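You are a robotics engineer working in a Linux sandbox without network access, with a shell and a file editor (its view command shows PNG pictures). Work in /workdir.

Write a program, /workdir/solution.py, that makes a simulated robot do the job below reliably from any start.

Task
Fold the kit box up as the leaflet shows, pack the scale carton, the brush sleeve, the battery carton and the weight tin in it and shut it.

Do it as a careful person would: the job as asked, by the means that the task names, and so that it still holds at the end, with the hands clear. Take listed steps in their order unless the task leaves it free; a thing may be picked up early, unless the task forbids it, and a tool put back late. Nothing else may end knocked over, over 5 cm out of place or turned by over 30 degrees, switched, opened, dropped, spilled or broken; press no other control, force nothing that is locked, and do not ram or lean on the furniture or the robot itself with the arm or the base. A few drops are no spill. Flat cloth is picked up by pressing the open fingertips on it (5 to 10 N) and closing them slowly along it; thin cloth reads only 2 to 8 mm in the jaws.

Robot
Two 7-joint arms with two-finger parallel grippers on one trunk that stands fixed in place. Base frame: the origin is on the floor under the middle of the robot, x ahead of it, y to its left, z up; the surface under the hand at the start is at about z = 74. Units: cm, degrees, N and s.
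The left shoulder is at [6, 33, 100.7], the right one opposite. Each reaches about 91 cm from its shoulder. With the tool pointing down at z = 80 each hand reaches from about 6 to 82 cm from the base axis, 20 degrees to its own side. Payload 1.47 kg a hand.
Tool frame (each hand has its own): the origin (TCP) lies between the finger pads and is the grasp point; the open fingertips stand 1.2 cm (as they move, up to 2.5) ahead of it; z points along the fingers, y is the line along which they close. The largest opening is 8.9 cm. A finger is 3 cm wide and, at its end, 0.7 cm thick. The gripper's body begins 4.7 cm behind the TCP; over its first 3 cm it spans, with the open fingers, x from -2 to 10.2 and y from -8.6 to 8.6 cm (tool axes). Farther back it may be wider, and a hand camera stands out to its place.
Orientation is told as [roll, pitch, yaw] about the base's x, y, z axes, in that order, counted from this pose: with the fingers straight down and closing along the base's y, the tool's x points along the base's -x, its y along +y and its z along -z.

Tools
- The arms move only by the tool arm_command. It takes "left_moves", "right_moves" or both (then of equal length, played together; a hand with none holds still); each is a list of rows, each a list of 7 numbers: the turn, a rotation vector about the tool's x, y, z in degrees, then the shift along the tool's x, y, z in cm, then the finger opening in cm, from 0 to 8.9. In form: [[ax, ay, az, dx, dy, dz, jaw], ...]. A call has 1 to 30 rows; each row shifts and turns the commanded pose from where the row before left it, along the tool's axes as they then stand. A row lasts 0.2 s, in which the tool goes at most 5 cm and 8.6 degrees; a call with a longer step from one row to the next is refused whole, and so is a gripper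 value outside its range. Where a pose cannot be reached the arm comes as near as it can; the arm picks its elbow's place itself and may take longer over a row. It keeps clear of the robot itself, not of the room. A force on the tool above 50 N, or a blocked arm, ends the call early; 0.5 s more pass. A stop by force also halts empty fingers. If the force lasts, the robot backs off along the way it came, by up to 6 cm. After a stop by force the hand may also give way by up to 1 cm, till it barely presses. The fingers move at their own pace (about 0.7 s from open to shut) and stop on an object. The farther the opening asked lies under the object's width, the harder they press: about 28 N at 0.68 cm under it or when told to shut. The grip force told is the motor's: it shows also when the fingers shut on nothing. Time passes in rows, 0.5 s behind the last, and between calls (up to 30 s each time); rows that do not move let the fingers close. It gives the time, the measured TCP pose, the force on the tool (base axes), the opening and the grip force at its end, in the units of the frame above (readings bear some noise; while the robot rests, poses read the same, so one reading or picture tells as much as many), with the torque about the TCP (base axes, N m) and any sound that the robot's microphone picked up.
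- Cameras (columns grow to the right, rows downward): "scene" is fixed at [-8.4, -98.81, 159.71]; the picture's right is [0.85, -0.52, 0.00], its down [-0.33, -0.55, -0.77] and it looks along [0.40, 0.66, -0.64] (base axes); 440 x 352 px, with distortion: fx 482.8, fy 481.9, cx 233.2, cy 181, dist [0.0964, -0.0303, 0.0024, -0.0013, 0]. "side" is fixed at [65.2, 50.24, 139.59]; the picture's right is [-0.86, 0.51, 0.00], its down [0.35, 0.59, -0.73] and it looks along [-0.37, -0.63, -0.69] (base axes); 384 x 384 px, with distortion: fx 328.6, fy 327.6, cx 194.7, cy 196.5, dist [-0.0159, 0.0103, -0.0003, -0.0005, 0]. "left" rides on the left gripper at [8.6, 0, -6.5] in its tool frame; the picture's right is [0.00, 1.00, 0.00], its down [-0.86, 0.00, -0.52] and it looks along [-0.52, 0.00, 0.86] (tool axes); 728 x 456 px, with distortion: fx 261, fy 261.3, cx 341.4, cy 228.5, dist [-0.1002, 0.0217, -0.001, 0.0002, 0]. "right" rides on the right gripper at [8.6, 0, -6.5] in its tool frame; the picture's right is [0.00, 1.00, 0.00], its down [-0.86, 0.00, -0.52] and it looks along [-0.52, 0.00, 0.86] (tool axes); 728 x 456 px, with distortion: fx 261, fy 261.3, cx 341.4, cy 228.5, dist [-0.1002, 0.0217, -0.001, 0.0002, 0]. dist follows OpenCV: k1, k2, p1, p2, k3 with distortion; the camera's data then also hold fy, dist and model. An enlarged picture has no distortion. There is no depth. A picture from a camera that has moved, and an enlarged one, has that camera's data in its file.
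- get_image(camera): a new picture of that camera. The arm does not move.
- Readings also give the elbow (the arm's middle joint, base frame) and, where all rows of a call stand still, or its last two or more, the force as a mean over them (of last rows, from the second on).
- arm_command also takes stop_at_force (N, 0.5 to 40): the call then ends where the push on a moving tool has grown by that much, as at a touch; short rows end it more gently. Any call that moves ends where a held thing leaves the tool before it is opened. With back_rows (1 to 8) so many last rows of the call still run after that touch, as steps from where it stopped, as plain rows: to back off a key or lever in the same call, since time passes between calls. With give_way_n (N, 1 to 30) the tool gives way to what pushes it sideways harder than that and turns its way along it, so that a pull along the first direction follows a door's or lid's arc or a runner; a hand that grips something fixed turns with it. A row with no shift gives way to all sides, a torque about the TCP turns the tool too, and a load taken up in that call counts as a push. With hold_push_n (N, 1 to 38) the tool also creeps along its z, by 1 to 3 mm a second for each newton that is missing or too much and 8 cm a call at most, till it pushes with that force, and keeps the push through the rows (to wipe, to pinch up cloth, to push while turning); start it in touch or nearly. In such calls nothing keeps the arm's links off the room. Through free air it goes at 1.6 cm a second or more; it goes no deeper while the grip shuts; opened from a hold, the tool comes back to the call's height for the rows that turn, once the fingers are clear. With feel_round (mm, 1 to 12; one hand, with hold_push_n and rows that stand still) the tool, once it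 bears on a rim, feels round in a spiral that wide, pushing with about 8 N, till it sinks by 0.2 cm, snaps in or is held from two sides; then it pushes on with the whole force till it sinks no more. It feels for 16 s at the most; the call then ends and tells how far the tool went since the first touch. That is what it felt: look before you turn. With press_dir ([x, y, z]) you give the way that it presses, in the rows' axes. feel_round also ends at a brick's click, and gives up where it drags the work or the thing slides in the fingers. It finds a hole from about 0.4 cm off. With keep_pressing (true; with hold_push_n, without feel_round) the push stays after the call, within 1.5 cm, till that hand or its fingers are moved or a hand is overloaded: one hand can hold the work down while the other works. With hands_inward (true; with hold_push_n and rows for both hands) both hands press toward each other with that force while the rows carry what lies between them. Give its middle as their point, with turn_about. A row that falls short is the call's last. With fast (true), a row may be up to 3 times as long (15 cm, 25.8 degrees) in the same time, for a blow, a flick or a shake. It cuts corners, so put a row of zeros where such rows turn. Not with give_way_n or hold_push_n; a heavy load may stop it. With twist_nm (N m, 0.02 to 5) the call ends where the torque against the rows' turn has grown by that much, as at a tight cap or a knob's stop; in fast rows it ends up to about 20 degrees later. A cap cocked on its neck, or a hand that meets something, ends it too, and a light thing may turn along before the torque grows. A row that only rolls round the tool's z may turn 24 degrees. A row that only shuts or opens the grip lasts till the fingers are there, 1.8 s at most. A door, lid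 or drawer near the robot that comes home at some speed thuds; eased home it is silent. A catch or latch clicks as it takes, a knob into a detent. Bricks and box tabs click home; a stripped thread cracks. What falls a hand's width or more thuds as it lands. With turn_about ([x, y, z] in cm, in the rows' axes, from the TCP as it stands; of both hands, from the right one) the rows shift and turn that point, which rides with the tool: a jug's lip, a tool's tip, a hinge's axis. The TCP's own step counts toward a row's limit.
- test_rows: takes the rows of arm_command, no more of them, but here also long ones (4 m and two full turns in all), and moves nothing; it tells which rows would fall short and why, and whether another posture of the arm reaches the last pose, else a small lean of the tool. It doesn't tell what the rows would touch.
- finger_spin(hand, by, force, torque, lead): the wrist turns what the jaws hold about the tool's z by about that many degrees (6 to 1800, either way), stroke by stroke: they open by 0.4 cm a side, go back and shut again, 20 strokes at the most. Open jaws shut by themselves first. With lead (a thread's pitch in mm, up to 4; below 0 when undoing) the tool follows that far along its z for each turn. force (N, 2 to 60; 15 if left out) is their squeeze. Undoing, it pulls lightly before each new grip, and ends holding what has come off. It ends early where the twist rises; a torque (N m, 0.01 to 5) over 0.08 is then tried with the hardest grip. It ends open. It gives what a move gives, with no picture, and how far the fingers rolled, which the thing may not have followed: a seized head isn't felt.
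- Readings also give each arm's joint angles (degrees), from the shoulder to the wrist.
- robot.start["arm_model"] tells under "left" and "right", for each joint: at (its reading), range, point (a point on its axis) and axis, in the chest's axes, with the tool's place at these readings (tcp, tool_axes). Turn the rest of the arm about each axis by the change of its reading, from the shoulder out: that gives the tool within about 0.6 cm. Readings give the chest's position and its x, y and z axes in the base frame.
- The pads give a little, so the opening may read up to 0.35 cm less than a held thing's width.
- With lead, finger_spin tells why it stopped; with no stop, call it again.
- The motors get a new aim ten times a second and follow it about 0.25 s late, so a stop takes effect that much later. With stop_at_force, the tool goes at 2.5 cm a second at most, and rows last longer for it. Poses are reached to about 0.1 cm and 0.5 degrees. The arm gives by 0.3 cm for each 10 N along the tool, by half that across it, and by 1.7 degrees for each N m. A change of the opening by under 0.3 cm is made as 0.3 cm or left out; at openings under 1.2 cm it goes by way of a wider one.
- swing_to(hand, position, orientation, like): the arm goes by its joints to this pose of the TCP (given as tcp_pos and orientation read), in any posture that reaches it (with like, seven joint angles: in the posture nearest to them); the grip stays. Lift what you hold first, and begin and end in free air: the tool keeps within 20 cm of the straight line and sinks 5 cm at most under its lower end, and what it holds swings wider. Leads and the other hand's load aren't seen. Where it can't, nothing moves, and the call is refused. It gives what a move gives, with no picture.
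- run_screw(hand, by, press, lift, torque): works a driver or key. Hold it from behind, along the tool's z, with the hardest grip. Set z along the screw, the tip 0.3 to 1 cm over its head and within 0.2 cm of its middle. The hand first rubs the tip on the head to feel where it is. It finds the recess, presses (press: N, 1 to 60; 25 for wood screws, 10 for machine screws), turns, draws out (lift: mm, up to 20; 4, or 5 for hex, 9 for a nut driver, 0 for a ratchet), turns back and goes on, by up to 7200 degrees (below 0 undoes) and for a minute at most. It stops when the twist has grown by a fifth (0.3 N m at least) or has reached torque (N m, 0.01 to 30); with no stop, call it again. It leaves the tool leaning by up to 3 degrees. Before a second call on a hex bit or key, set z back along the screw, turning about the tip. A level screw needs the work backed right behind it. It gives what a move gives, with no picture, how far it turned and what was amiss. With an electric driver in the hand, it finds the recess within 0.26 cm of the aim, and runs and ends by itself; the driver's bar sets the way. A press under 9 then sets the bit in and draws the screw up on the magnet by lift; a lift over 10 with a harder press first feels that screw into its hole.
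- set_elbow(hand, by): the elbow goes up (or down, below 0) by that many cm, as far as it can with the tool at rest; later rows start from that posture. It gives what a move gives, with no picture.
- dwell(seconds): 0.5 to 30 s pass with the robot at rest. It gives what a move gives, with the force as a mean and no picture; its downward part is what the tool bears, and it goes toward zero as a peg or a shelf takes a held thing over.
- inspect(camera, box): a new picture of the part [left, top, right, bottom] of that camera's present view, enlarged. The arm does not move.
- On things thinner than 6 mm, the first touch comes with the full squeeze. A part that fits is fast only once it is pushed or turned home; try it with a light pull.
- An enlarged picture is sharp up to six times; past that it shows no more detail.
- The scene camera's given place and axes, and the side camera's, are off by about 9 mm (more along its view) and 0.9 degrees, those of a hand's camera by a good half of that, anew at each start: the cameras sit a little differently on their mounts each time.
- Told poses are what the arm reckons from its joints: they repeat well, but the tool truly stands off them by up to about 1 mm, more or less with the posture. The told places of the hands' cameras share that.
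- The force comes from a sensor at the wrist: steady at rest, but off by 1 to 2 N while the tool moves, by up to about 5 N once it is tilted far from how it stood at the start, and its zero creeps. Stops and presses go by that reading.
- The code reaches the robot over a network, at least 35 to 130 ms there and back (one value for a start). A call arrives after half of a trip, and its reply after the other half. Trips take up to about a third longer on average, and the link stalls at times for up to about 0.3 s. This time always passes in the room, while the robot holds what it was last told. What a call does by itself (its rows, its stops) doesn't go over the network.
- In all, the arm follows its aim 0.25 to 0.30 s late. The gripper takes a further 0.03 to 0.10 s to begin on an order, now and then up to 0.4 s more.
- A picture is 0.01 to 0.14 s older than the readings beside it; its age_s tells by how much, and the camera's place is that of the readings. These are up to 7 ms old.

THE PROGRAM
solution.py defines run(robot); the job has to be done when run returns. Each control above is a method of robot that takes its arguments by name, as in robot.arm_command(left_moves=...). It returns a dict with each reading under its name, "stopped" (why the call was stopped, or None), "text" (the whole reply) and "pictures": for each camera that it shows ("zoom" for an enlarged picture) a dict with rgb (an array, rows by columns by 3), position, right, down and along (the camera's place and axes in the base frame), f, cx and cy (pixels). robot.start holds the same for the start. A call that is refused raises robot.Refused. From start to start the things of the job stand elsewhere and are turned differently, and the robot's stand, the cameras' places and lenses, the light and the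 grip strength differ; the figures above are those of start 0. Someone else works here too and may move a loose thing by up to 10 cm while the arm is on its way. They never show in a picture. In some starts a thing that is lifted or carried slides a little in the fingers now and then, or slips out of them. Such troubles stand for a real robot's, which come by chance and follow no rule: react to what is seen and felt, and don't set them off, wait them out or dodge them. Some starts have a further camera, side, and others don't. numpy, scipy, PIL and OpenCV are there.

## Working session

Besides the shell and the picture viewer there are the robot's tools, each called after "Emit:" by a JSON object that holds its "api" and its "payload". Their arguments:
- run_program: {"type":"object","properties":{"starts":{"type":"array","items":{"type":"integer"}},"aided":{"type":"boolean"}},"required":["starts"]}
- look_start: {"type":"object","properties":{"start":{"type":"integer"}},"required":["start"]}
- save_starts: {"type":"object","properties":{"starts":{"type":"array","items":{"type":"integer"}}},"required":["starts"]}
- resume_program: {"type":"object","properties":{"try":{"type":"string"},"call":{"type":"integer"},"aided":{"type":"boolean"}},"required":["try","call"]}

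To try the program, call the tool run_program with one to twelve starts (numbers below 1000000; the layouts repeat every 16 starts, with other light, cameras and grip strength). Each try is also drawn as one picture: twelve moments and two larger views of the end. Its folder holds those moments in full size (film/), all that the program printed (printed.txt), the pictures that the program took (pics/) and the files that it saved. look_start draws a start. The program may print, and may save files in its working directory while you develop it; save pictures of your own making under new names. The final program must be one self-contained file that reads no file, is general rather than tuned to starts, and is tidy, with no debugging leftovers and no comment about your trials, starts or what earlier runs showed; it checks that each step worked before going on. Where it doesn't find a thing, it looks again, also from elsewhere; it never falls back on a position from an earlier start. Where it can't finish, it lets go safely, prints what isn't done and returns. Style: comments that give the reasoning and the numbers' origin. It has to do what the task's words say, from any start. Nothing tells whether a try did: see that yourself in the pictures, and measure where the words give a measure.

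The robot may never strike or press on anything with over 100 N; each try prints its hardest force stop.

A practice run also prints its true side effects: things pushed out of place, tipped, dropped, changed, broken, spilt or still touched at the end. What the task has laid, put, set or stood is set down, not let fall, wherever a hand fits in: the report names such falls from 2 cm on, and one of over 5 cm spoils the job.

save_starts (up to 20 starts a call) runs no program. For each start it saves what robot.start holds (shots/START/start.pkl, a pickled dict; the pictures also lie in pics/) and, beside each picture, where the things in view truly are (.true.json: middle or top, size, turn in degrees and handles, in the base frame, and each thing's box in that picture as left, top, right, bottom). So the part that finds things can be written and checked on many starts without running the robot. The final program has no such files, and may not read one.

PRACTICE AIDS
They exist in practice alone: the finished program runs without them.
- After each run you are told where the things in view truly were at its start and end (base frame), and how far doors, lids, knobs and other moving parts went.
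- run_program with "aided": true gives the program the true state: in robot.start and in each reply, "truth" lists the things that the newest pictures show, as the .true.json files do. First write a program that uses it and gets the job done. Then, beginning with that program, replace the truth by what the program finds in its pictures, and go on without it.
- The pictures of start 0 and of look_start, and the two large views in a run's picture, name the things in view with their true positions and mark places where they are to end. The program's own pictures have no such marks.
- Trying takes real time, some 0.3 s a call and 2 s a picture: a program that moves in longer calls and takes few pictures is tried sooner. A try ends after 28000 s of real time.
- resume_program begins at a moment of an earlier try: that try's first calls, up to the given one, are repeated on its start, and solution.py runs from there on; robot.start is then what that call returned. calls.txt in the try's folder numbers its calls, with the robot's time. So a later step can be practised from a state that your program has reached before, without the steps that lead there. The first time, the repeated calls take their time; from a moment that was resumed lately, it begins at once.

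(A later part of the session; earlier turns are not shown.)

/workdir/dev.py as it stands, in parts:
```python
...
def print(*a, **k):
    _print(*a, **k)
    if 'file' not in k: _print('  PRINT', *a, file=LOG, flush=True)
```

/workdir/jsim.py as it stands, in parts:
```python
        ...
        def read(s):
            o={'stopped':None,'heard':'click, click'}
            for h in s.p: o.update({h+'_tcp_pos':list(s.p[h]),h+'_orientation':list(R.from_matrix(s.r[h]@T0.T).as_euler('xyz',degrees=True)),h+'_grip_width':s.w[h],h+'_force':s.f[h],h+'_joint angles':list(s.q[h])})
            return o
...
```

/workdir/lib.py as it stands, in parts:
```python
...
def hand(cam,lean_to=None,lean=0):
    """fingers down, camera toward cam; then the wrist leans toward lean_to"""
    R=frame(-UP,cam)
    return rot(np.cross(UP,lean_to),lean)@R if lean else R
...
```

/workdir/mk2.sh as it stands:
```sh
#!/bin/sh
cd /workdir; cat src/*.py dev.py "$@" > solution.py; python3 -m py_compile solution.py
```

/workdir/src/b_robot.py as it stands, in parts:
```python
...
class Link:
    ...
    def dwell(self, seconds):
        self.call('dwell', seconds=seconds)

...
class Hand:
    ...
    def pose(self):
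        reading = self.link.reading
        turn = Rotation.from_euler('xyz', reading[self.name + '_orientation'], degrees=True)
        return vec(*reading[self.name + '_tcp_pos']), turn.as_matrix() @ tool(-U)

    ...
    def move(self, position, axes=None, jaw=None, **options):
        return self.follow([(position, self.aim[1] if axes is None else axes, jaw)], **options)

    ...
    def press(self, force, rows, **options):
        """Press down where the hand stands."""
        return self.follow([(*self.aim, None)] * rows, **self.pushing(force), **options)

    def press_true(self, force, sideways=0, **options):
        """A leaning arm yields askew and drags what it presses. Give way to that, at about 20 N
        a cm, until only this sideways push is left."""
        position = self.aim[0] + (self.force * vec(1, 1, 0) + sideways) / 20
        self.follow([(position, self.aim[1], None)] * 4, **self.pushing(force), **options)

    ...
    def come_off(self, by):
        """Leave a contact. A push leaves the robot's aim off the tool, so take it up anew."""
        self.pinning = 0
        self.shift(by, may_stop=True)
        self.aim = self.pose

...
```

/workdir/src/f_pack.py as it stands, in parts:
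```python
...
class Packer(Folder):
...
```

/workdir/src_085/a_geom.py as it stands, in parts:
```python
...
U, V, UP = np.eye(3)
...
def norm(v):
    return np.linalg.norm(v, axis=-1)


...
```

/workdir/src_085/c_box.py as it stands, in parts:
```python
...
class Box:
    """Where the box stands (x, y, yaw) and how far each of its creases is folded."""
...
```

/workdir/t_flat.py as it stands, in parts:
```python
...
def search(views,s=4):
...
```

View /workdir/v/m.png

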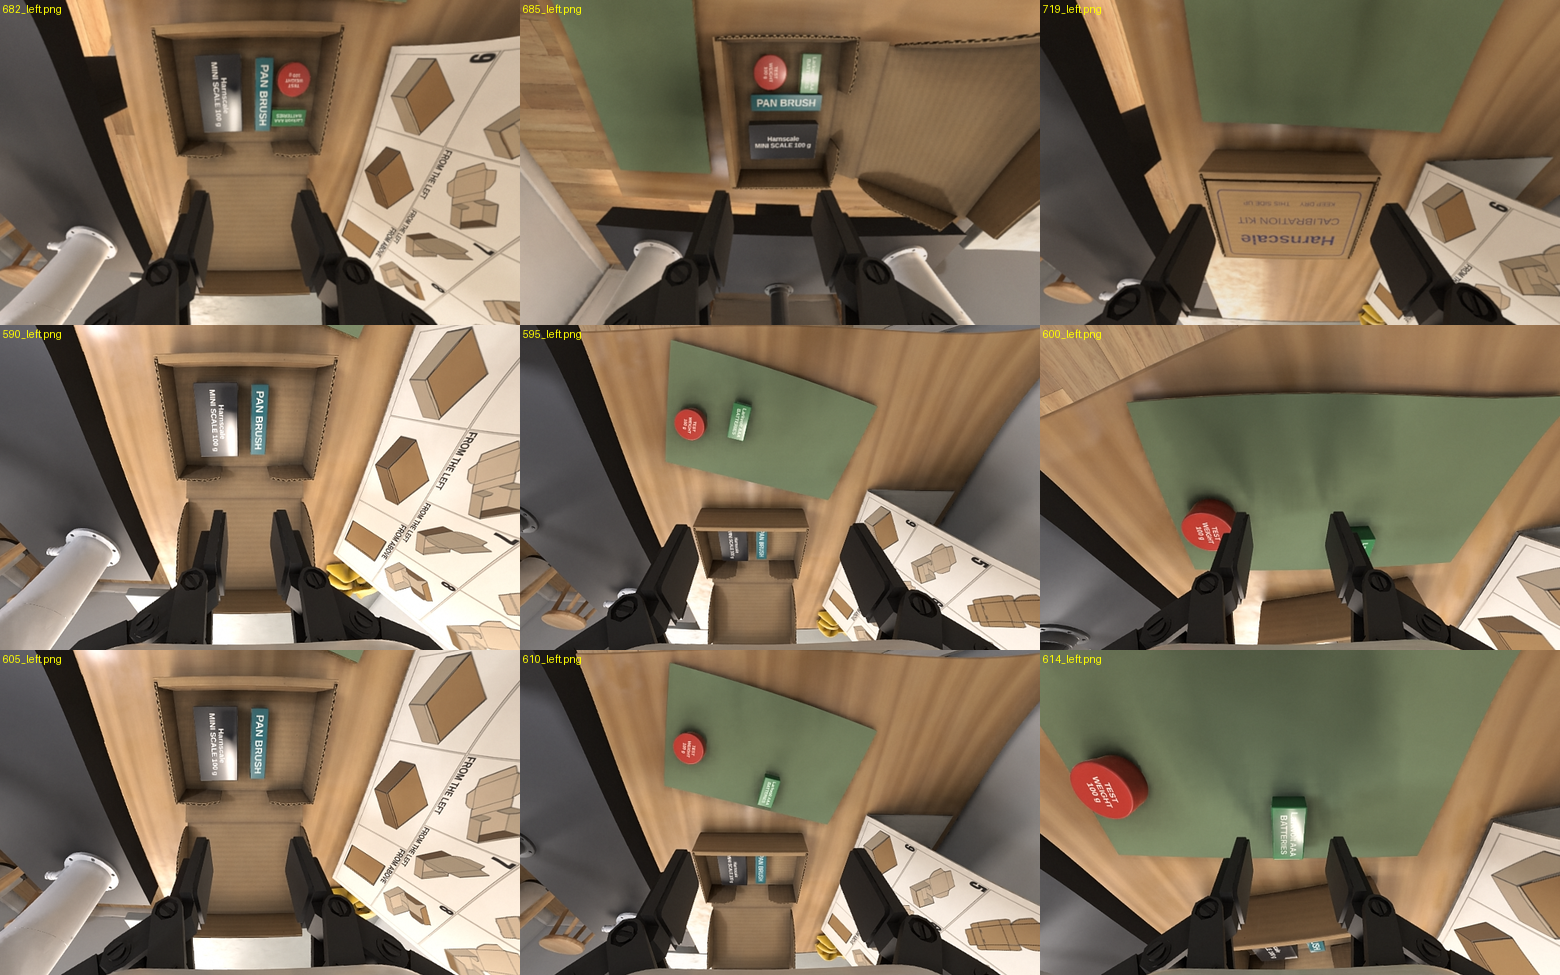

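Emit:
{"api": "run_program", "payload": {"starts": [325,326,328,334,339,345]}}

```text
start 325: the program ran to its end; ended at 1240 s after 633 calls; force stops 0; side effects: none; picture: runs/089_start325/film.png
truly, at the start (base frame, cm): kit box middle [39.7, -18.9, 74.1], turned 173.0 degrees; scale carton middle [56.1, 9.9, 75.9], turned -100.0 degrees; kit box inside top [39.7, -19.0, 74.3], turned 173.0 degrees; brush sleeve middle [48.3, 11.3, 75.7], turned -100.0 degrees; battery carton middle [42.5, 13.4, 75.7], turned -100.0 degrees; weight tin middle [35.8, 12.5, 75.8], turned -100.0 degrees; goods board middle [46.3, 11.7, 74.4], turned -100.0 degrees; kit box inner wall middle [41.7, -2.7, 74.1], turned to -0.0 degrees (shut 90.0, open 0.0); kit box wall top middle [41.3, -5.6, 74.1], turned to -0.0 degrees (shut 90.0, open 0.0); kit box front wall middle [40.9, -8.6, 74.1], turned to -0.0 degrees (shut 90.0, open 0.0); kit box left side middle [51.9, -20.4, 74.1], turned to 0.0 degrees (shut 90.0, open 0.0); kit box back wall middle [38.4, -29.1, 74.1], turned to -0.0 degrees (shut 90.0, open 0.0); kit box left front ear middle [53.1, -10.2, 74.1], turned to -0.0 degrees (shut 90.0, open 0.0); kit box right front ear middle [28.7, -7.2, 74.1], turned to -0.0 degrees (shut 90.0, open 0.0); kit box left back ear middle [50.7, -30.5, 74.1], turned to 0.0 degrees (shut 90.0, open 0.0); kit box right side middle [27.5, -17.4, 74.1], turned to -0.0 degrees (shut 90.0, open 0.0)
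truly, at the end (base frame, cm): kit box middle [43.5, -9.4, 74.1], turned 178.0 degrees; scale carton middle [39.6, -10.0, 75.3], turned -91.0 degrees; kit box inside top [43.5, -9.6, 74.3], turned 178.0 degrees; brush sleeve middle [45.5, -9.8, 75.1], turned -91.0 degrees; battery carton middle [49.2, -12.9, 75.1], turned 178.0 degrees; weight tin middle [49.4, -7.8, 75.2], turned 169.0 degrees; kit box right back ear middle [36.5, -16.5, 76.8], turned to 89.5 degrees (shut 90.0, open 0.0); kit box back wall middle [43.2, -17.1, 76.8], turned to 88.8 degrees (shut 90.0, open 0.0); kit box lid middle [43.4, -10.0, 79.3], turned to 92.7 degrees (shut 90.0, open 0.0); kit box left back ear middle [50.0, -17.0, 76.8], turned to 89.5 degrees (shut 90.0, open 0.0); kit box right lid wing middle [34.3, -9.4, 77.2], turned to 90.3 degrees (shut 90.0, open 0.0); kit box right side middle [33.8, -9.1, 76.8], turned to 89.5 degrees (shut 90.0, open 0.0); goods board middle [46.3, 11.7, 74.4], turned -100.0 degrees; kit box left lid wing middle [52.7, -10.1, 77.2], turned to 89.4 degrees (shut 90.0, open 0.0); kit box left side middle [53.1, -9.8, 76.8], turned to 89.5 degrees (shut 90.0, open 0.0); kit box wall top middle [43.7, -2.1, 79.4], turned to 91.0 degrees (shut 90.0, open 0.0)
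truly, parts that move: kit box inner wall turns from 90 (shut) to 0 (open) degrees: -0 at the start, -2.7 to 121.9 on the way, 88.3 at the end; kit box wall top turns from 90 (shut) to 0 (open) degrees: -0 at the start, -0 to 92.6 on the way, 91 at the end; kit box front wall turns from 90 (shut) to 0 (open) degrees: -0 at the start, -0 to 90.5 on the way, 89.5 at the end; kit box left side turns from 90 (shut) to 0 (open) degrees: 0 at the start, 0 to 141.2 on the way, 89.5 at the end; kit box back wall turns from 90 (shut) to 0 (open) degrees: -0 at the start, -0.7 to 89.5 on the way, 88.8 at the end; kit box left front ear turns from 90 (shut) to 0 (open) degrees: -0 at the start, -13.6 to 138.6 on the way, 89.6 at the end; kit box right front ear turns from 90 (shut) to 0 (open) degrees: -0 at the start, -24.3 to 139.7 on the way, 89.6 at the end; kit box left back ear turns from 90 (shut) to 0 (open) degrees: 0 at the start, -13.6 to 143 on the way, 89.5 at the end
Trying again: the scale carton slips out on the way
The box is folded, packed and shut.

start 326: the program ran to its end; ended at 1220 s after 647 calls; force stops 0; side effects: none; picture: runs/089_start326/film.png
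truly, at the start (base frame, cm): kit box middle [35.8, -7.3, 74.1], turned 166.0 degrees; scale carton middle [48.4, 22.2, 75.9], turned -92.0 degrees; kit box inside top [35.8, -7.4, 74.3], turned 166.0 degrees; brush sleeve middle [40.4, 22.4, 75.7], turned -92.0 degrees; battery carton middle [34.5, 23.6, 75.7], turned -92.0 degrees; weight tin middle [27.9, 21.9, 75.8], turned -92.0 degrees; kit box left lid wing middle [41.9, -29.8, 74.1], turned to 0.0 degrees (shut 90.0, open 0.0); duster middle [71.8, -39.8, 76.1], its own corners [[65.7, -42.5, 74.1], [62.3, -34.9, 74.4], [73.2, -44.9, 78.2], [77.3, -48.2, 74.1]], 21% lying open; kit box left back ear middle [45.3, -20.1, 74.1], turned to 0.0 degrees (shut 90.0, open 0.0); kit box left side middle [47.8, -10.2, 74.1], turned to 0.0 degrees (shut 90.0, open 0.0); kit box lid middle [31.0, -26.8, 74.1], turned to -0.0 degrees (shut 90.0, open 0.0); kit box lid flap middle [28.8, -35.9, 74.1], turned to 0.0 degrees (shut 90.0, open 0.0); kit box back wall middle [33.4, -17.3, 74.1], turned to -0.0 degrees (shut 90.0, open 0.0); goods board middle [38.4, 22.5, 74.4], turned -92.0 degrees; kit box left front ear middle [50.2, -0.2, 74.1], turned to -0.0 degrees (shut 90.0, open 0.0); leaflet middle [68.8, 4.4, 87.3], turned -87.0 degrees
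truly, at the end (base frame, cm): kit box middle [41.1, 2.3, 74.1], turned 178.0 degrees; scale carton middle [37.2, 2.3, 75.3], turned -91.0 degrees; kit box inside top [41.1, 2.2, 74.3], turned 178.0 degrees; brush sleeve middle [42.9, 2.2, 75.1], turned -91.0 degrees; battery carton middle [47.0, -1.2, 75.1], turned 178.0 degrees; weight tin middle [46.8, 4.1, 75.2], turned 177.0 degrees; goods board middle [38.4, 22.5, 74.4], turned -92.0 degrees; kit box wall top middle [41.4, 9.7, 79.4], turned to 91.7 degrees (shut 90.0, open 0.0); kit box front wall middle [41.4, 10.0, 76.8], turned to 89.5 degrees (shut 90.0, open 0.0); kit box lid flap middle [41.3, 8.8, 77.4], turned to 87.8 degrees (shut 90.0, open 0.0); kit box inner wall middle [41.3, 9.3, 76.8], turned to 87.5 degrees (shut 90.0, open 0.0); kit box left front ear middle [48.1, 9.4, 76.8], turned to 89.6 degrees (shut 90.0, open 0.0); kit box back wall middle [40.9, -5.4, 76.8], turned to 87.6 degrees (shut 90.0, open 0.0); kit box right back ear middle [34.1, -4.8, 76.8], turned to 89.5 degrees (shut 90.0, open 0.0); kit box lid middle [41.1, 1.6, 79.5], turned to 91.9 degrees (shut 90.0, open 0.0); kit box left back ear middle [47.6, -5.2, 76.8], turned to 89.5 degrees (shut 90.0, open 0.0)
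truly, parts that move: kit box left lid wing turns from 90 (shut) to 0 (open) degrees: 0 at the start, 0 to 150 on the way, 89.5 at the end; kit box left back ear turns from 90 (shut) to 0 (open) degrees: 0 at the start, -12.1 to 145.4 on the way, 89.5 at the end; kit box left side turns from 90 (shut) to 0 (open) degrees: 0 at the start, 0 to 140.5 on the way, 89.5 at the end; kit box lid turns from 90 (shut) to 0 (open) degrees: -0 at the start, -0.4 to 91.9 on the way, 91.9 at the end; kit box lid flap turns from 90 (shut) to 0 (open) degrees: 0 at the start, 0 to 119.8 on the way, 87.8 at the end; kit box back wall turns from 90 (shut) to 0 (open) degrees: -0 at the start, -0.3 to 89.7 on the way, 87.6 at the end; kit box left front ear turns from 90 (shut) to 0 (open) degrees: -0 at the start, -12.2 to 140.5 on the way, 89.6 at the end; kit box right lid wing turns from 90 (shut) to 0 (open) degrees: 0 at the start, 0 to 150.9 on the way, 90 at the end
The box is folded, packed and shut.

start 328: the program ran to its end; ended at 1346 s after 677 calls; force stops 1, the hardest at 50 N; side effects: none; picture: runs/089_start328/film.png
truly, at the start (base frame, cm): kit box middle [43.6, -17.0, 74.2], turned -175.0 degrees; scale carton middle [50.5, 17.6, 75.9], turned -88.0 degrees; kit box inside top [43.6, -17.2, 74.3], turned -175.0 degrees; brush sleeve middle [42.5, 17.3, 75.7], turned -88.0 degrees; battery carton middle [36.5, 18.0, 75.7], turned -88.0 degrees; weight tin middle [30.0, 15.8, 75.8], turned -88.0 degrees; goods board middle [40.5, 17.2, 74.4], turned -88.0 degrees; kit box back wall middle [44.5, -27.3, 74.2], turned to 0.0 degrees (shut 90.0, open 0.0); kit box front wall middle [42.7, -6.7, 74.1], turned to -0.0 degrees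 (shut 90.0, open 0.0); kit box right side middle [31.3, -18.1, 74.2], turned to -0.0 degrees (shut 90.0, open 0.0); kit box left side middle [55.9, -15.9, 74.2], turned to -0.0 degrees (shut 90.0, open 0.0); kit box wall top middle [42.4, -3.7, 74.1], turned to 0.0 degrees (shut 90.0, open 0.0); kit box right back ear middle [32.3, -28.3, 74.1], turned to 0.0 degrees (shut 90.0, open 0.0); kit box right front ear middle [30.4, -7.9, 74.2], turned to -0.0 degrees (shut 90.0, open 0.0); kit box inner wall middle [42.2, -0.8, 74.1], turned to 0.0 degrees (shut 90.0, open 0.0); kit box left back ear middle [56.8, -26.1, 74.1], turned to 0.0 degrees (shut 90.0, open 0.0)
truly, at the end (base frame, cm): kit box middle [41.2, -3.3, 74.1], turned -176.0 degrees; scale carton middle [37.4, -3.7, 75.3], turned -87.0 degrees; kit box inside top [41.2, -3.5, 74.3], turned -176.0 degrees; brush sleeve middle [43.1, -3.2, 75.1], turned -86.0 degrees; battery carton middle [47.3, -6.3, 75.1], turned -176.0 degrees; weight tin middle [47.0, -1.2, 75.2], turned -174.0 degrees; goods board middle [40.5, 17.2, 74.4], turned -88.0 degrees; kit box right back ear middle [34.9, -11.1, 76.8], turned to 89.5 degrees (shut 90.0, open 0.0); kit box back wall middle [41.7, -11.1, 76.8], turned to 87.6 degrees (shut 90.0, open 0.0); kit box left back ear middle [48.4, -10.2, 76.8], turned to 89.5 degrees (shut 90.0, open 0.0); kit box wall top middle [40.7, 4.0, 79.4], turned to 90.9 degrees (shut 90.0, open 0.0); kit box lid middle [41.2, -4.0, 79.5], turned to 92.3 degrees (shut 90.0, open 0.0); kit box front wall middle [40.7, 4.3, 76.8], turned to 89.5 degrees (shut 90.0, open 0.0); kit box right lid wing middle [32.1, -4.3, 77.4], turned to 90.4 degrees (shut 90.0, open 0.0); kit box inner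 wall middle [40.8, 3.6, 76.8], turned to 88.4 degrees (shut 90.0, open 0.0); kit box lid flap middle [40.8, 3.2, 77.3], turned to 87.4 degrees (shut 90.0, open 0.0)
truly, parts that move: kit box back wall turns from 90 (shut) to 0 (open) degrees: 0 at the start, -1 to 90 on the way, 87.6 at the end; kit box front wall turns from 90 (shut) to 0 (open) degrees: -0 at the start, -0 to 90.6 on the way, 89.5 at the end; kit box right side turns from 90 (shut) to 0 (open) degrees: -0 at the start, -0 to 142.2 on the way, 89.4 at the end; kit box left side turns from 90 (shut) to 0 (open) degrees: -0 at the start, -0 to 140.2 on the way, 89.4 at the end; kit box wall top turns from 90 (shut) to 0 (open) degrees: 0 at the start, 0 to 92.6 on the way, 90.9 at the end; kit box right back ear turns from 90 (shut) to 0 (open) degrees: 0 at the start, -16.8 to 146.2 on the way, 89.5 at the end; kit box right front ear turns from 90 (shut) to 0 (open) degrees: -0 at the start, -16.9 to 138.7 on the way, 89.6 at the end; kit box inner wall turns from 90 (shut) to 0 (open) degrees: 0 at the start, -1.1 to 121.4 on the way, 88.4 at the end
Trying again: stopped in row 4 (right hand): the force on the tool passed its limit at 50 N (the readings are from after the stop); the commanded pose is now the measured one
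The box is folded, packed and shut.

start 334: the program ran to its end; ended at 698 s after 324 calls; force stops 0; side effects: none; picture: runs/089_start334/film.png
truly, at the start (base frame, cm): kit box middle [38.4, -25.4, 74.1], turned 172.0 degrees; scale carton middle [40.5, 9.7, 75.9], turned 77.0 degrees; kit box inside top [38.4, -25.6, 74.3], turned 172.0 degrees; brush sleeve middle [48.3, 7.9, 75.7], turned 77.0 degrees; battery carton middle [53.9, 5.5, 75.7], turned 77.0 degrees; weight tin middle [60.6, 6.0, 75.8], turned 77.0 degrees; kit box left side middle [50.7, -27.0, 74.1], turned to 0.0 degrees (shut 90.0, open 0.0); kit box left back ear middle [49.3, -37.2, 74.1], turned to 0.0 degrees (shut 90.0, open 0.0); kit box back wall middle [37.1, -35.6, 74.1], turned to -0.0 degrees (shut 90.0, open 0.0); kit box left front ear middle [52.0, -16.9, 74.1], turned to -0.0 degrees (shut 90.0, open 0.0); goods board middle [50.2, 7.4, 74.4], turned 77.0 degrees; kit box front wall middle [39.8, -15.2, 74.1], turned to -0.0 degrees (shut 90.0, open 0.0); kit box left lid wing middle [46.9, -47.2, 74.1], turned to 0.0 degrees (shut 90.0, open 0.0); kit box wall top middle [40.2, -12.2, 74.1], turned to -0.0 degrees (shut 90.0, open 0.0); kit box lid middle [35.8, -45.4, 74.1], turned to -0.0 degrees (shut 90.0, open 0.0); kit box inner wall middle [40.6, -9.3, 74.1], turned to -0.0 degrees (shut 90.0, open 0.0)
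truly, at the end (base frame, cm): kit box middle [45.2, -15.0, 74.2], turned 177.0 degrees; scale carton middle [40.5, 9.7, 75.9], turned 77.0 degrees; kit box inside top [45.2, -15.1, 74.3], turned 177.0 degrees; brush sleeve middle [48.3, 7.9, 75.7], turned 77.0 degrees; battery carton middle [53.9, 5.5, 75.7], turned 77.0 degrees; weight tin middle [60.6, 6.0, 75.8], turned 77.0 degrees; kit box right back ear middle [38.1, -22.2, 76.8], turned to 86.2 degrees (shut 90.0, open 0.0); kit box right side middle [35.5, -14.5, 76.8], turned to 89.6 degrees (shut 90.0, open 0.0); kit box back wall middle [44.7, -25.3, 74.1], turned to -0.0 degrees (shut 90.0, open 0.0); kit box left back ear middle [51.6, -22.8, 76.8], turned to 85.4 degrees (shut 90.0, open 0.0); kit box right lid wing middle [33.0, -34.9, 74.2], turned to 0.1 degrees (shut 90.0, open 0.0); kit box lid middle [44.3, -35.1, 74.1], turned to -0.0 degrees (shut 90.0, open 0.0); kit box wall top middle [45.5, -7.6, 79.4], turned to 91.4 degrees (shut 90.0, open 0.0); kit box right front ear middle [38.8, -7.3, 76.8], turned to 89.6 degrees (shut 90.0, open 0.0); kit box left side middle [54.9, -15.4, 76.8], turned to 89.6 degrees (shut 90.0, open 0.0); kit box lid flap middle [43.8, -44.4, 74.2], turned to 0.0 degrees (shut 90.0, open 0.0)
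truly, parts that move: kit box left side turns from 90 (shut) to 0 (open) degrees: 0 at the start, 0 to 140.2 on the way, 89.6 at the end; kit box left back ear turns from 90 (shut) to 0 (open) degrees: 0 at the start, -11.4 to 144.9 on the way, 85.4 at the end; kit box back wall turns from 90 (shut) to 0 (open) degrees: -0 at the start, -0.3 to 0.1 on the way, -0 at the end; kit box left front ear turns from 90 (shut) to 0 (open) degrees: -0 at the start, -11.5 to 141.5 on the way, 89.6 at the end; kit box front wall turns from 90 (shut) to 0 (open) degrees: -0 at the start, -0 to 91.2 on the way, 89.5 at the end; kit box left lid wing turns from 90 (shut) to 0 (open) degrees: 0 at the start, 0 to 0.1 on the way, 0.1 at the end; kit box wall top turns from 90 (shut) to 0 (open) degrees: -0 at the start, -0 to 92.5 on the way, 91.4 at the end; kit box lid turns from 90 (shut) to 0 (open) degrees: -0 at the start, -0 to 0.1 on the way, -0 at the end
Trying again: stopped in row 4 (left hand): the arm was blocked (hand on something outside); the commanded pose is now the measured one
Trying again: stopped in row 4 (left hand): the arm was blocked (hand on something outside); the commanded pose is now the measured one
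Stopped because stopped in row 4 (left hand): the arm was blocked (hand on something outside); the commanded pose is now the measured one. Not done: fold the lid; pack the scale carton; pack the brush sleeve; pack the battery carton; pack the weight tin; shut the lid

start 339: the program ran to its end; ended at 1268 s after 651 calls; force stops 0; side effects: none; picture: runs/089_start339/film.png
truly, at the start (base frame, cm): kit box middle [45.6, -14.4, 74.1], turned 151.0 degrees; scale carton middle [43.8, 17.3, 75.9], turned 85.0 degrees; kit box inside top [45.6, -14.5, 74.3], turned 151.0 degrees; brush sleeve middle [51.8, 16.6, 75.7], turned 85.0 degrees; battery carton middle [57.7, 15.1, 75.7], turned 85.0 degrees; weight tin middle [64.3, 16.5, 75.8], turned 85.0 degrees; kit box back wall middle [40.6, -23.4, 74.1], turned to -0.0 degrees (shut 90.0, open 0.0); kit box right side middle [34.9, -8.4, 74.1], turned to -0.0 degrees (shut 90.0, open 0.0); kit box front wall middle [50.7, -5.4, 74.1], turned to -0.0 degrees (shut 90.0, open 0.0); kit box right back ear middle [29.9, -17.3, 74.1], turned to 0.0 degrees (shut 90.0, open 0.0); kit box left side middle [56.4, -20.4, 74.1], turned to -0.0 degrees (shut 90.0, open 0.0); kit box left back ear middle [51.4, -29.3, 74.1], turned to 0.0 degrees (shut 90.0, open 0.0); goods board middle [53.8, 16.4, 74.4], turned 85.0 degrees; kit box wall top middle [52.1, -2.8, 74.1], turned to -0.0 degrees (shut 90.0, open 0.0); kit box right front ear middle [39.9, 0.6, 74.1], turned to -0.0 degrees (shut 90.0, open 0.0); kit box lid middle [35.8, -31.9, 74.1], turned to -0.0 degrees (shut 90.0, open 0.0)
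truly, at the end (base frame, cm): kit box middle [50.4, -4.0, 74.1], turned 177.0 degrees; scale carton middle [46.5, -4.1, 75.3], turned 88.0 degrees; kit box inside top [50.4, -4.1, 74.3], turned 177.0 degrees; brush sleeve middle [52.4, -4.2, 75.1], turned 88.0 degrees; battery carton middle [55.9, -7.4, 75.1], turned -3.0 degrees; weight tin middle [56.1, -2.4, 75.2], turned -8.0 degrees; kit box right back ear middle [43.3, -11.0, 76.8], turned to 89.5 degrees (shut 90.0, open 0.0); kit box back wall middle [50.0, -11.7, 76.8], turned to 87.6 degrees (shut 90.0, open 0.0); goods board middle [53.8, 16.4, 74.4], turned 85.0 degrees; kit box right lid wing middle [41.3, -3.9, 77.5], turned to 91.8 degrees (shut 90.0, open 0.0); kit box lid middle [50.4, -4.7, 79.5], turned to 92.2 degrees (shut 90.0, open 0.0); kit box right side middle [40.8, -3.5, 76.8], turned to 89.5 degrees (shut 90.0, open 0.0); kit box left back ear middle [56.8, -11.7, 76.8], turned to 89.5 degrees (shut 90.0, open 0.0); kit box right front ear middle [44.1, 3.7, 76.8], turned to 89.6 degrees (shut 90.0, open 0.0); kit box wall top middle [50.8, 3.4, 79.4], turned to 90.9 degrees (shut 90.0, open 0.0); kit box front wall middle [50.8, 3.7, 76.8], turned to 89.5 degrees (shut 90.0, open 0.0)
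truly, parts that move: kit box back wall turns from 90 (shut) to 0 (open) degrees: -0 at the start, -0.3 to 90.1 on the way, 87.6 at the end; kit box right side turns from 90 (shut) to 0 (open) degrees: -0 at the start, -0 to 145.5 on the way, 89.5 at the end; kit box front wall turns from 90 (shut) to 0 (open) degrees: -0 at the start, -0 to 90.5 on the way, 89.5 at the end; kit box right back ear turns from 90 (shut) to 0 (open) degrees: 0 at the start, -25.8 to 146.6 on the way, 89.5 at the end; kit box left side turns from 90 (shut) to 0 (open) degrees: -0 at the start, -0 to 140.3 on the way, 89.4 at the end; kit box left back ear turns from 90 (shut) to 0 (open) degrees: 0 at the start, -11.6 to 145.9 on the way, 89.5 at the end; kit box wall top turns from 90 (shut) to 0 (open) degrees: -0 at the start, -0 to 92.5 on the way, 90.9 at the end; kit box right front ear turns from 90 (shut) to 0 (open) degrees: -0 at the start, -25.9 to 138.2 on the way, 89.6 at the end
Trying again: the battery carton has moved
The box is folded, packed and shut.

start 345: the program ran to its end; ended at 1209 s after 643 calls; force stops 0; side effects: none; picture: runs/089_start345/film.png
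truly, at the start (base frame, cm): kit box middle [49.1, -16.9, 74.1], turned 148.0 degrees; scale carton middle [59.3, 17.5, 75.9], turned -81.0 degrees; kit box inside top [49.0, -17.0, 74.3], turned 148.0 degrees; brush sleeve middle [51.4, 16.2, 75.7], turned -81.0 degrees; battery carton middle [45.3, 16.2, 75.7], turned -81.0 degrees; weight tin middle [39.2, 13.2, 75.8], turned -81.0 degrees; goods board middle [49.4, 15.9, 74.4], turned -81.0 degrees; kit box back wall middle [43.7, -25.6, 74.1], turned to -0.0 degrees (shut 90.0, open 0.0); kit box right back ear middle [33.3, -19.1, 74.1], turned to 0.0 degrees (shut 90.0, open 0.0); kit box right side middle [38.7, -10.4, 74.1], turned to 0.0 degrees (shut 90.0, open 0.0); kit box right front ear middle [44.1, -1.7, 74.1], turned to -0.0 degrees (shut 90.0, open 0.0); kit box lid middle [38.6, -34.0, 74.1], turned to -0.0 degrees (shut 90.0, open 0.0); kit box right lid wing middle [28.8, -28.4, 74.1], turned to 0.0 degrees (shut 90.0, open 0.0); kit box front wall middle [54.6, -8.1, 74.1], turned to -0.0 degrees (shut 90.0, open 0.0); kit box left back ear middle [54.2, -32.0, 74.1], turned to 0.0 degrees (shut 90.0, open 0.0); kit box left side middle [59.6, -23.3, 74.1], turned to -0.0 degrees (shut 90.0, open 0.0)
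truly, at the end (base frame, cm): kit box middle [48.8, -5.7, 74.1], turned 177.0 degrees; scale carton middle [45.0, -5.8, 75.3], turned -93.0 degrees; kit box inside top [48.8, -5.9, 74.3], turned 177.0 degrees; brush sleeve middle [50.7, -6.3, 75.1], turned -93.0 degrees; battery carton middle [54.6, -9.5, 75.1], turned 178.0 degrees; weight tin middle [54.8, -4.3, 75.2], turned -173.0 degrees; kit box right back ear middle [41.8, -12.8, 76.8], turned to 89.5 degrees (shut 90.0, open 0.0); kit box back wall middle [48.5, -13.5, 76.8], turned to 87.7 degrees (shut 90.0, open 0.0); goods board middle [49.4, 15.9, 74.4], turned -81.0 degrees; kit box lid middle [48.8, -6.4, 79.4], turned to 93.0 degrees (shut 90.0, open 0.0); kit box right lid wing middle [39.7, -5.7, 77.3], turned to 91.3 degrees (shut 90.0, open 0.0); kit box left back ear middle [55.2, -13.4, 76.8], turned to 89.5 degrees (shut 90.0, open 0.0); kit box right side middle [39.2, -5.3, 76.8], turned to 89.5 degrees (shut 90.0, open 0.0); kit box wall top middle [49.2, 1.6, 79.4], turned to 91.4 degrees (shut 90.0, open 0.0); kit box right front ear middle [42.5, 1.9, 76.8], turned to 89.6 degrees (shut 90.0, open 0.0); kit box front wall middle [49.2, 1.9, 76.8], turned to 89.5 degrees (shut 90.0, open 0.0)
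truly, parts that move: kit box back wall turns from 90 (shut) to 0 (open) degrees: -0 at the start, -0.5 to 89.7 on the way, 87.7 at the end; kit box right back ear turns from 90 (shut) to 0 (open) degrees: 0 at the start, -24.4 to 145.8 on the way, 89.5 at the end; kit box right side turns from 90 (shut) to 0 (open) degrees: 0 at the start, 0 to 145 on the way, 89.5 at the end; kit box right front ear turns from 90 (shut) to 0 (open) degrees: -0 at the start, -24.4 to 141.9 on the way, 89.6 at the end; kit box lid turns from 90 (shut) to 0 (open) degrees: -0 at the start, -0.5 to 93 on the way, 93 at the end; kit box right lid wing turns from 90 (shut) to 0 (open) degrees: 0 at the start, 0 to 152.9 on the way, 91.3 at the end; kit box front wall turns from 90 (shut) to 0 (open) degrees: -0 at the start, -0 to 90.6 on the way, 89.5 at the end; kit box left back ear turns from 90 (shut) to 0 (open) degrees: 0 at the start, -11.4 to 144.5 on the way, 89.5 at the end
The box is folded, packed and shut.
```

```bash
cd /workdir; tail -42 runs/089_start334/calls.txt | tr '\n' ';'; echo; ls runs/089_start334/pics/*.png | tail -8; ls runs/089_start334/film
```

```text
283 614.9 s arm_command;284 619.0 s arm_command;285 621.7 s arm_command;286 623.2 s arm_command;287 627.8 s dwell;288 629.1 s arm_command;289 629.9 s arm_command;290 631.4 s arm_command;291 635.5 s arm_command;292 637.1 s arm_command;293 637.3 s get_image;294 640.7 s arm_command;295 641.6 s arm_command;296 645.6 s arm_command;297 648.2 s arm_command;298 650.2 s arm_command;299 651.2 s arm_command;300 653.0 s arm_command;301 655.0 s arm_command;302 655.8 s arm_command;303 656.0 s get_image;304 659.4 s arm_command;305 660.2 s arm_command;306 664.2 s arm_command;307 666.9 s arm_command;308 668.9 s arm_command;309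 669.9 s arm_command;310 671.5 s arm_command;311 673.2 s arm_command;312 674.1 s arm_command;313 674.2 s get_image;314 677.6 s arm_command;315 678.5 s arm_command;316 682.5 s arm_command;317 685.1 s arm_command;318 687.1 s arm_command;319 688.1 s arm_command;320 689.9 s arm_command;321 694.4 s arm_command;322 695.2 s arm_command;323 696.1 s arm_command;324 698.3 s arm_command;
runs/089_start334/pics/245_left.png
runs/089_start334/pics/258_left.png
runs/089_start334/pics/272_left.png
runs/089_start334/pics/290_left.png
runs/089_start334/pics/326_left.png
runs/089_start334/pics/339_left.png
runs/089_start334/pics/350_left.png
runs/089_start334/pics/360_left.png
00_0s.png
01_23s.png
02_64s.png
03_85s.png
04_112s.png
05_146s.png
06_213s.png
07_284s.png
08_354s.png
09_445s.png
10_619s.png
11_698s.png
```

View /workdir/runs/089_start334/film.png

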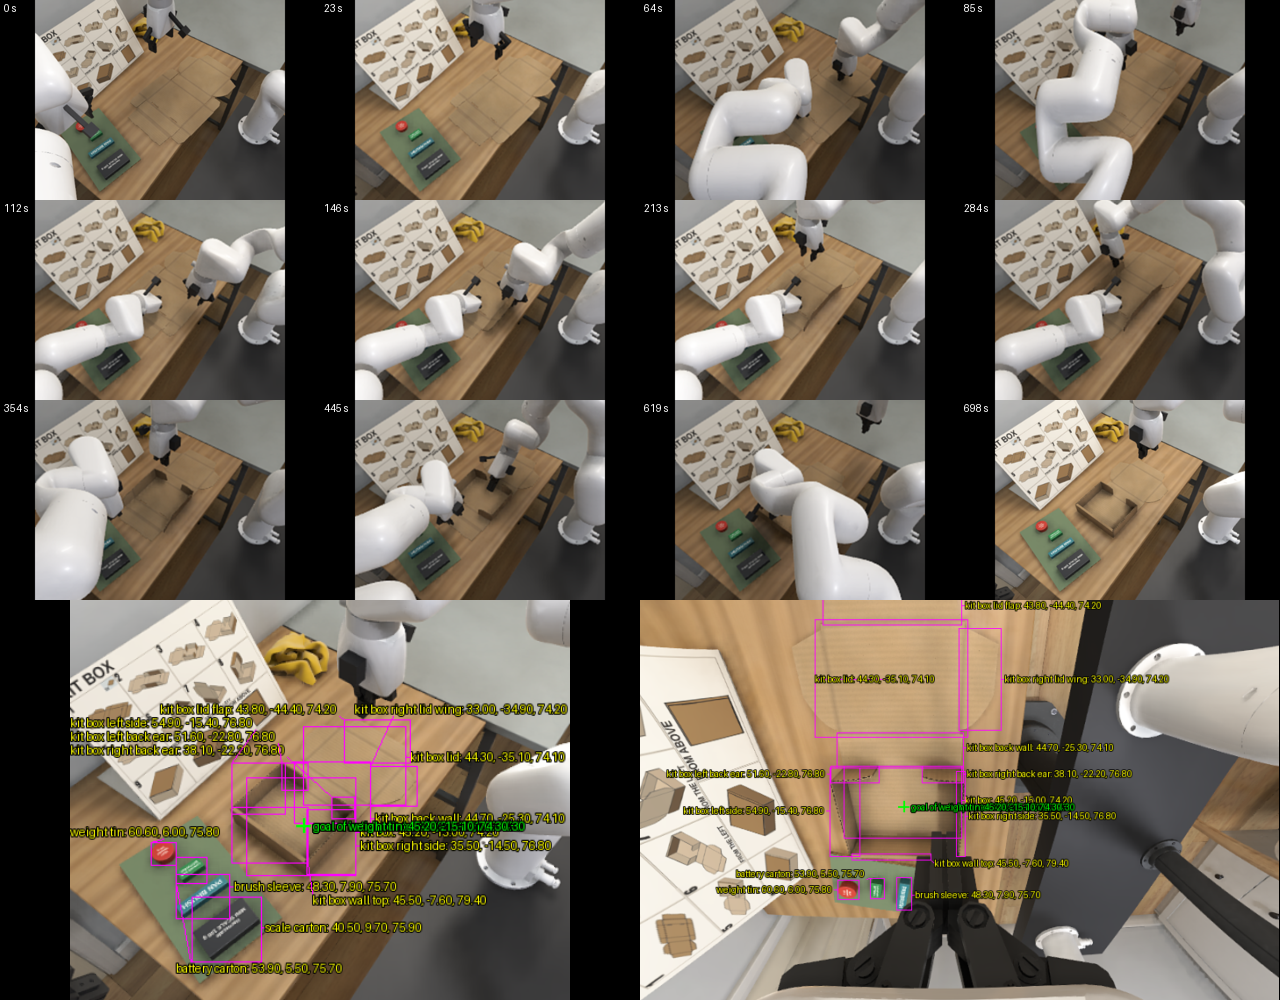

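```bash
cd /workdir && python3 - <<'E'
import glob,re
for f in sorted(glob.glob('runs/0[78]*/log.txt')):
    L=open(f).read().splitlines()
    box=None
    for i,l in enumerate(L):
        m=re.match(r'  see \d+ \S+ at (\S+)',l)
        if m: box=m.group(1)
        if re.search(r'hold:\d+  L\(\S+ -1[4-8]\.\d',l) and 'hold' in L[i+1] and 'hold' in L[i+2] and 'hold' not in L[i+3]:
            a=[re.sub(r'^\d+ t\d+ hold:\d+ +| w\S+','',x) for x in L[i:i+3]]
            print(f[5:17],box,re.sub(r' J\[.*','',a[0]),re.sub(r' J\[.*','',a[1]),a[2][:110])
E
cat mkres.py; ls exp | tail -8; cat exp/$(ls -t exp | head -1)
```

```text
070_start203 None L(0.0 -16.2 3.3) F(-0 -0 -0) L(0.3 -16.5 2.3) F(-10 10 36) L(0.3 -16.5 2.3) F(0 -0 34) J[73 47 -24 96 87 31 -12]
074_start205 46.0,-2.6,0.3 L(-0.0 -16.1 3.3) F(-0 0 0) L(0.2 -16.4 2.4) F(-8 10 34) L(0.2 -16.4 2.3) F(-2 1 35) J[16 49 37 107 10 6 27]
074_start207 42.7,-0.5,0.3 L(0.0 -16.1 3.3) F(-0 -0 0) L(0.1 -16.4 2.4) F(-8 11 34) L(0.1 -16.4 2.4) F(-1 0 35) J[13 45 40 117 16 1 21]
074_start208 41.4,-4.0,2.1 L(-0.1 -16.1 3.3) F(0 1 0) L(0.1 -16.5 2.4) F(-7 14 36) L(0.1 -16.5 2.4) F(-1 0 35) J[19 47 37 112 4 -0 37]
075_start206 None L(-0.0 -16.1 3.4) F(1 -1 0) L(0.3 -16.6 2.4) F(-9 11 35) L(0.3 -16.5 2.4) F(1 -2 34) J[70 54 -19 82 76 32 -2] box=44.7,-13.1,-1
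078_start209 44.1,-7.9,0.6 L(0.0 -16.1 3.1) F(0 -0 -1) L(0.3 -16.5 2.4) F(-8 13 35) L(0.2 -16.4 2.4) F(-1 -0 34) J[22 53 35 100 -3 5 42]
078_start210 47.2,-4.3,1.4 L(0.0 -16.1 3.2) F(1 0 -1) L(0.3 -16.5 2.4) F(-8 11 35) L(0.3 -16.4 2.4) F(-2 1 34) J[18 52 36 102 6 7 31]
078_start213 43.2,-9.7,-2.2 L(0.0 -16.1 3.3) F(-1 2 0) L(0.3 -16.5 2.4) F(-10 12 35) L(0.3 -16.4 2.4) F(-1 2 34) J[72 49 -20 91 81 32 -9]
078_start219 43.9,-7.6,2.3 L(0.1 -16.1 3.4) F(0 0 -0) L(0.3 -16.5 2.4) F(-7 12 36) L(0.3 -16.5 2.4) F(0 0 35) J[23 53 34 100 -4 5 44]
078_start222 44.3,-13.5,-2.1 L(0.1 -16.1 3.3) F(0 -1 -1) L(0.3 -16.5 2.4) F(-9 12 35) L(0.3 -16.5 2.4) F(0 -0 34) J[70 55 -20 80 76 33 -1]
079_start211 50.6,-4.1,-1.4 L(0.0 -16.3 3.3) F(0 1 0) L(0.4 -16.6 2.4) F(-10 9 36) L(0.4 -16.5 2.4) F(1 0 34) J[60 50 -18 89 77 36 -13]
079_start213 42.8,-9.6,-2.4 L(-0.0 -16.2 3.3) F(-1 2 0) L(0.3 -16.5 2.4) F(-10 12 35) L(0.2 -16.5 2.4) F(0 0 34) J[73 49 -22 92 83 33 -10]
079_start214 39.2,2.0,0.6 L(-0.0 -16.2 3.3) F(1 0 0) L(0.1 -16.3 2.3) F(-6 12 34) L(0.1 -16.3 2.3) F(-2 1 35) J[10 41 45 125 29 -4 11]
079_start230 39.0,1.6,0.6 L(0.1 -16.2 3.3) F(-0 -0 0) L(0.2 -16.3 2.3) F(-7 11 35) L(0.2 -16.3 2.3) F(-2 1 35) J[10 42 45 125 26 -4 13]
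082_start215 45.2,-7.0,-0.0 L(0.0 -16.0 3.3) F(-3 -0 0) L(0.3 -16.4 2.4) F(-12 10 36) L(0.3 -16.4 2.4) F(-1 -1 34) J[69 48 -21 93 83 33 -12]
082_start218 41.7,-4.5,-1.7 L(-0.0 -16.1 3.3) F(-0 0 0) L(0.2 -16.5 2.4) F(-8 13 35) L(0.1 -16.4 2.4) F(-0 0 34) J[18 48 38 112 7 2 31]
082_start223 42.5,-0.6,0.6 L(-0.1 -16.2 3.3) F(-0 0 0) L(0.1 -16.4 2.3) F(-8 11 34) L(0.1 -16.4 2.3) F(-2 1 35) J[13 45 40 117 16 0 22]
082_start224 41.3,-3.9,1.9 L(-0.0 -16.1 3.3) F(0 -1 -0) L(0.2 -16.5 2.5) F(-7 11 36) L(0.2 -16.5 2.5) F(-1 0 35) J[19 47 37 112 5 -0 36]
082_start228 45.3,-2.2,-0.4 L(0.0 -16.2 3.3) F(0 1 0) L(0.2 -16.5 2.4) F(-9 12 35) L(0.2 -16.5 2.4) F(-0 1 36) J[15 48 38 109 11 4 24]
083_start217 48.9,-5.7,-0.1 L(-0.2 -16.2 3.1) F(-0 0 0) L(0.3 -16.5 2.4) F(-10 11 35) L(0.2 -16.4 2.4) F(1 -2 33) J[67 51 -25 89 83 38 -12]
083_start220 44.1,3.9,2.6 L(-0.1 -16.1 3.2) F(-0 -0 0) L(0.0 -16.3 2.4) F(-9 11 35) L(0.0 -16.3 2.4) F(-1 1 34) J[16 38 35 117 54 6 -10]
083_start221 46.4,-2.6,0.9 L(-0.1 -16.1 3.3) F(-0 -0 0) L(0.2 -16.4 2.4) F(-9 12 35) L(0.2 -16.4 2.4) F(-3 0 35) J[16 49 37 106 10 6 26]
083_start227 50.6,-4.7,-2.4 L(0.0 -16.2 3.3) F(0 -1 -0) L(0.4 -16.5 2.4) F(-11 9 36) L(0.4 -16.5 2.4) F(-0 -1 34) J[60 50 -18 88 76 37 -13]
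083_start231 45.4,-7.6,0.6 L(-0.0 -16.2 3.3) F(-0 -0 0) L(0.3 -16.5 2.4) F(-8 10 34) L(0.3 -16.5 2.4) F(-1 1 34) J[72 50 -25 91 84 35 -10]
085_start229 43.4,-9.5,-1.8 L(0.0 -16.1 3.3) F(-1 1 -0) L(0.3 -16.5 2.3) F(-10 12 35) L(0.3 -16.4 2.3) F(-0 -0 34) J[70 49 -19 91 81 31 -9]
085_start232 40.8,-3.1,1.9 L(-0.1 -16.1 3.3) F(0 1 0) L(0.0 -16.4 2.4) F(-7 13 35) L(0.0 -16.3 2.4) F(-2 2 35) J[18 46 38 115 7 -2 34]
085_start238 44.3,-13.6,-2.3 L(-0.0 -16.1 3.3) F(-0 -0 -0) L(0.3 -16.5 2.4) F(-9 12 36) L(0.3 -16.5 2.4) F(-0 -0 34) J[70 55 -20 80 76 33 -1]
085_start240 42.1,-4.3,2.8 L(0.0 -16.1 3.3) F(1 1 0) L(0.2 -16.5 2.4) F(-5 13 35) L(0.2 -16.4 2.4) F(-1 1 35) J[19 48 36 111 3 0 38]
085_start246 41.7,1.7,0.2 L(0.0 -16.2 3.3) F(0 0 -0) L(0.1 -16.3 2.4) F(-8 13 36) L(0.1 -16.3 2.4) F(-1 0 35) J[10 43 43 122 25 -1 13]
# mkres.py RUN CALL : prints a resumed(robot) function for resuming at that picture call (works for unaided runs too)
from off import *
r=Run(sys.argv[1]); n=int(sys.argv[2]); p=r.ps[max(k for k in r.ps if k<=n)]
ns=[k for k,q in r.ps.items() if q['tag'].startswith('view_from') and q['hand']=='left']
first=min(k for k,q in r.ps.items() if q['state'])
balance(Box(r.ps[first]['state'][0]),[r.view(k) for k in ns])
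m={q['hand']:q['mount'].round(3).tolist() for q in r.ps.values()}
_,place,yaw=find_thing(r.view(first),'board',vec(46,16,0),16,lambda _:TABLE)
import re
leaflet=[float(x) for x in re.findall(r"\((-?[\d.e-]+)\)", re.search(r"leaflet (\[.*?\])", open(r.d+"/log.txt").read()).group(1))]
print(f'''

def resumed(robot):
    job = Packer(robot); job.box = Box({p['state'][0].round(2).tolist()}); job.box.angles.update({ {k:float(v) for k,v in p['state'][1].items()} })
    job.left.mount, job.right.mount = vec(*{m['left']}), vec(*{m['right']}); job.left.cast += vec(*{r.link.left.cast.astype(float).round(3).tolist()})
    job.board = [vec(*{place.round(2).tolist()}), {yaw:.1f}]; job.leaflet = {leaflet}
    return job
''')
k2.py
ma.py
mb.py
mc.py
md.py
n1.py
r1.py
r2.py


def resumed(robot):
    job = Packer(robot); job.box = Box([39.63, -13.61, 1.32]); job.box.angles.update({'front wall': 0.0, 'wall top': 0.0, 'inner wall': 0.0, 'back wall': 0.0, 'lid': 0.0, 'flap': 0.0, 'near side': 87.0, 'near wing': 0.0, 'near front ear': 0.0, 'near back ear': 0.0, 'far side': 82.0, 'far wing': 0.0, 'far front ear': 0.0, 'far back ear': 86.0})
    job.left.mount, job.right.mount = vec(*[0.213, 0.119, -0.2, -0.611, 0.119, -0.201]), vec(*[0.331, -0.193, -0.386, -0.413, 0.327, -0.967]); job.left.cast += vec(*[0.159, 0.0, -0.099])
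    job.board = [vec(*[40.31, 17.89, 74.0]), 2.6]
    return job


def rows_for(hand, poses):
    p0, r0 = hand.aim; rows = []
    for p1, r1, *_ in poses:
        rows.append([*map(float, Rotation.from_matrix(r0.T @ r1).as_rotvec(degrees=True)), *map(float, r0.T @ (p1 - p0)), 0.0]); p0, r0 = p1, r1
    return rows

def run(robot):
    job = resumed(robot); right = job.right; right.jaw = 0.0
    first = True
    for name, spot, leans in (('ear', vec(-13.8, -11.6, 3.1), [-U * 10, -U * 10 + V * 12, -U * 10 + V * 20]), ('wing', vec(-16.3, -12.5, 2.7), [-U * 0.01])):
        for lean in leans:
            print(name, lean)
            for y in (-8, -12, -14, -17, -20, -25):
                out = []
                for x in (37, 38, 39, 40, 41, 42, 43):
                    box = Box((x, y, 0)); axes = tool(-V, lean, norm(lean))
                    r = robot.test_rows(right_moves=rows_for(right, [box.put(spot + UP * 9, axes), box.put(spot, axes)]))
                    if first: print(r['text'][:600]); first = False
                    t = r['text']
                    out.append('body' if 'body' in t else 'SHORT' if 'short by' in t else 'ok')
                print('  y', y, out)
```

```bash
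cd /workdir && cat > exp/p1.py <<'E'


def tell(tag, hand):
    print(tag, hand.pose[0].round(2), hand.force.round(1), np.round(hand.link.reading['left_joint angles']), hand.link.reading['left_elbow'], hand.link.reading['time'])

def run(robot):
    job = Packer(robot); left = job.left; left.jaw = 0.0
    job.box = box = Box((45.2, -15.0, -3))
    start = left.pose
    tell('start', left)
    for force, dv in ((35, 0), (30, 0), (25, 0), (35, 2), (35, -2), (30, -2), (25, -4)):
        left.aim = left.pose
        left.move(start[0] + V * dv + UP, start[1]); left.move(start[0] + V * dv, start[1])
        print('--', force, dv, 'dist', norm(left.pose[0][:2] - left.shoulder[:2]).round(1))
        try:
            left.press(force, 10, keep_pressing=True); tell('press', left)
            left.press_true(force, keep_pressing=True); tell('true', left)
            job.link.dwell(3); tell('dwell', left)
            left.press(1, 3)
        except Failed as e:
            tell('FAIL ' + str(e)[:80], left)
        left.come_off(UP * 2)
E
./mk2.sh exp/p1.py
```

```text
(no output)
```

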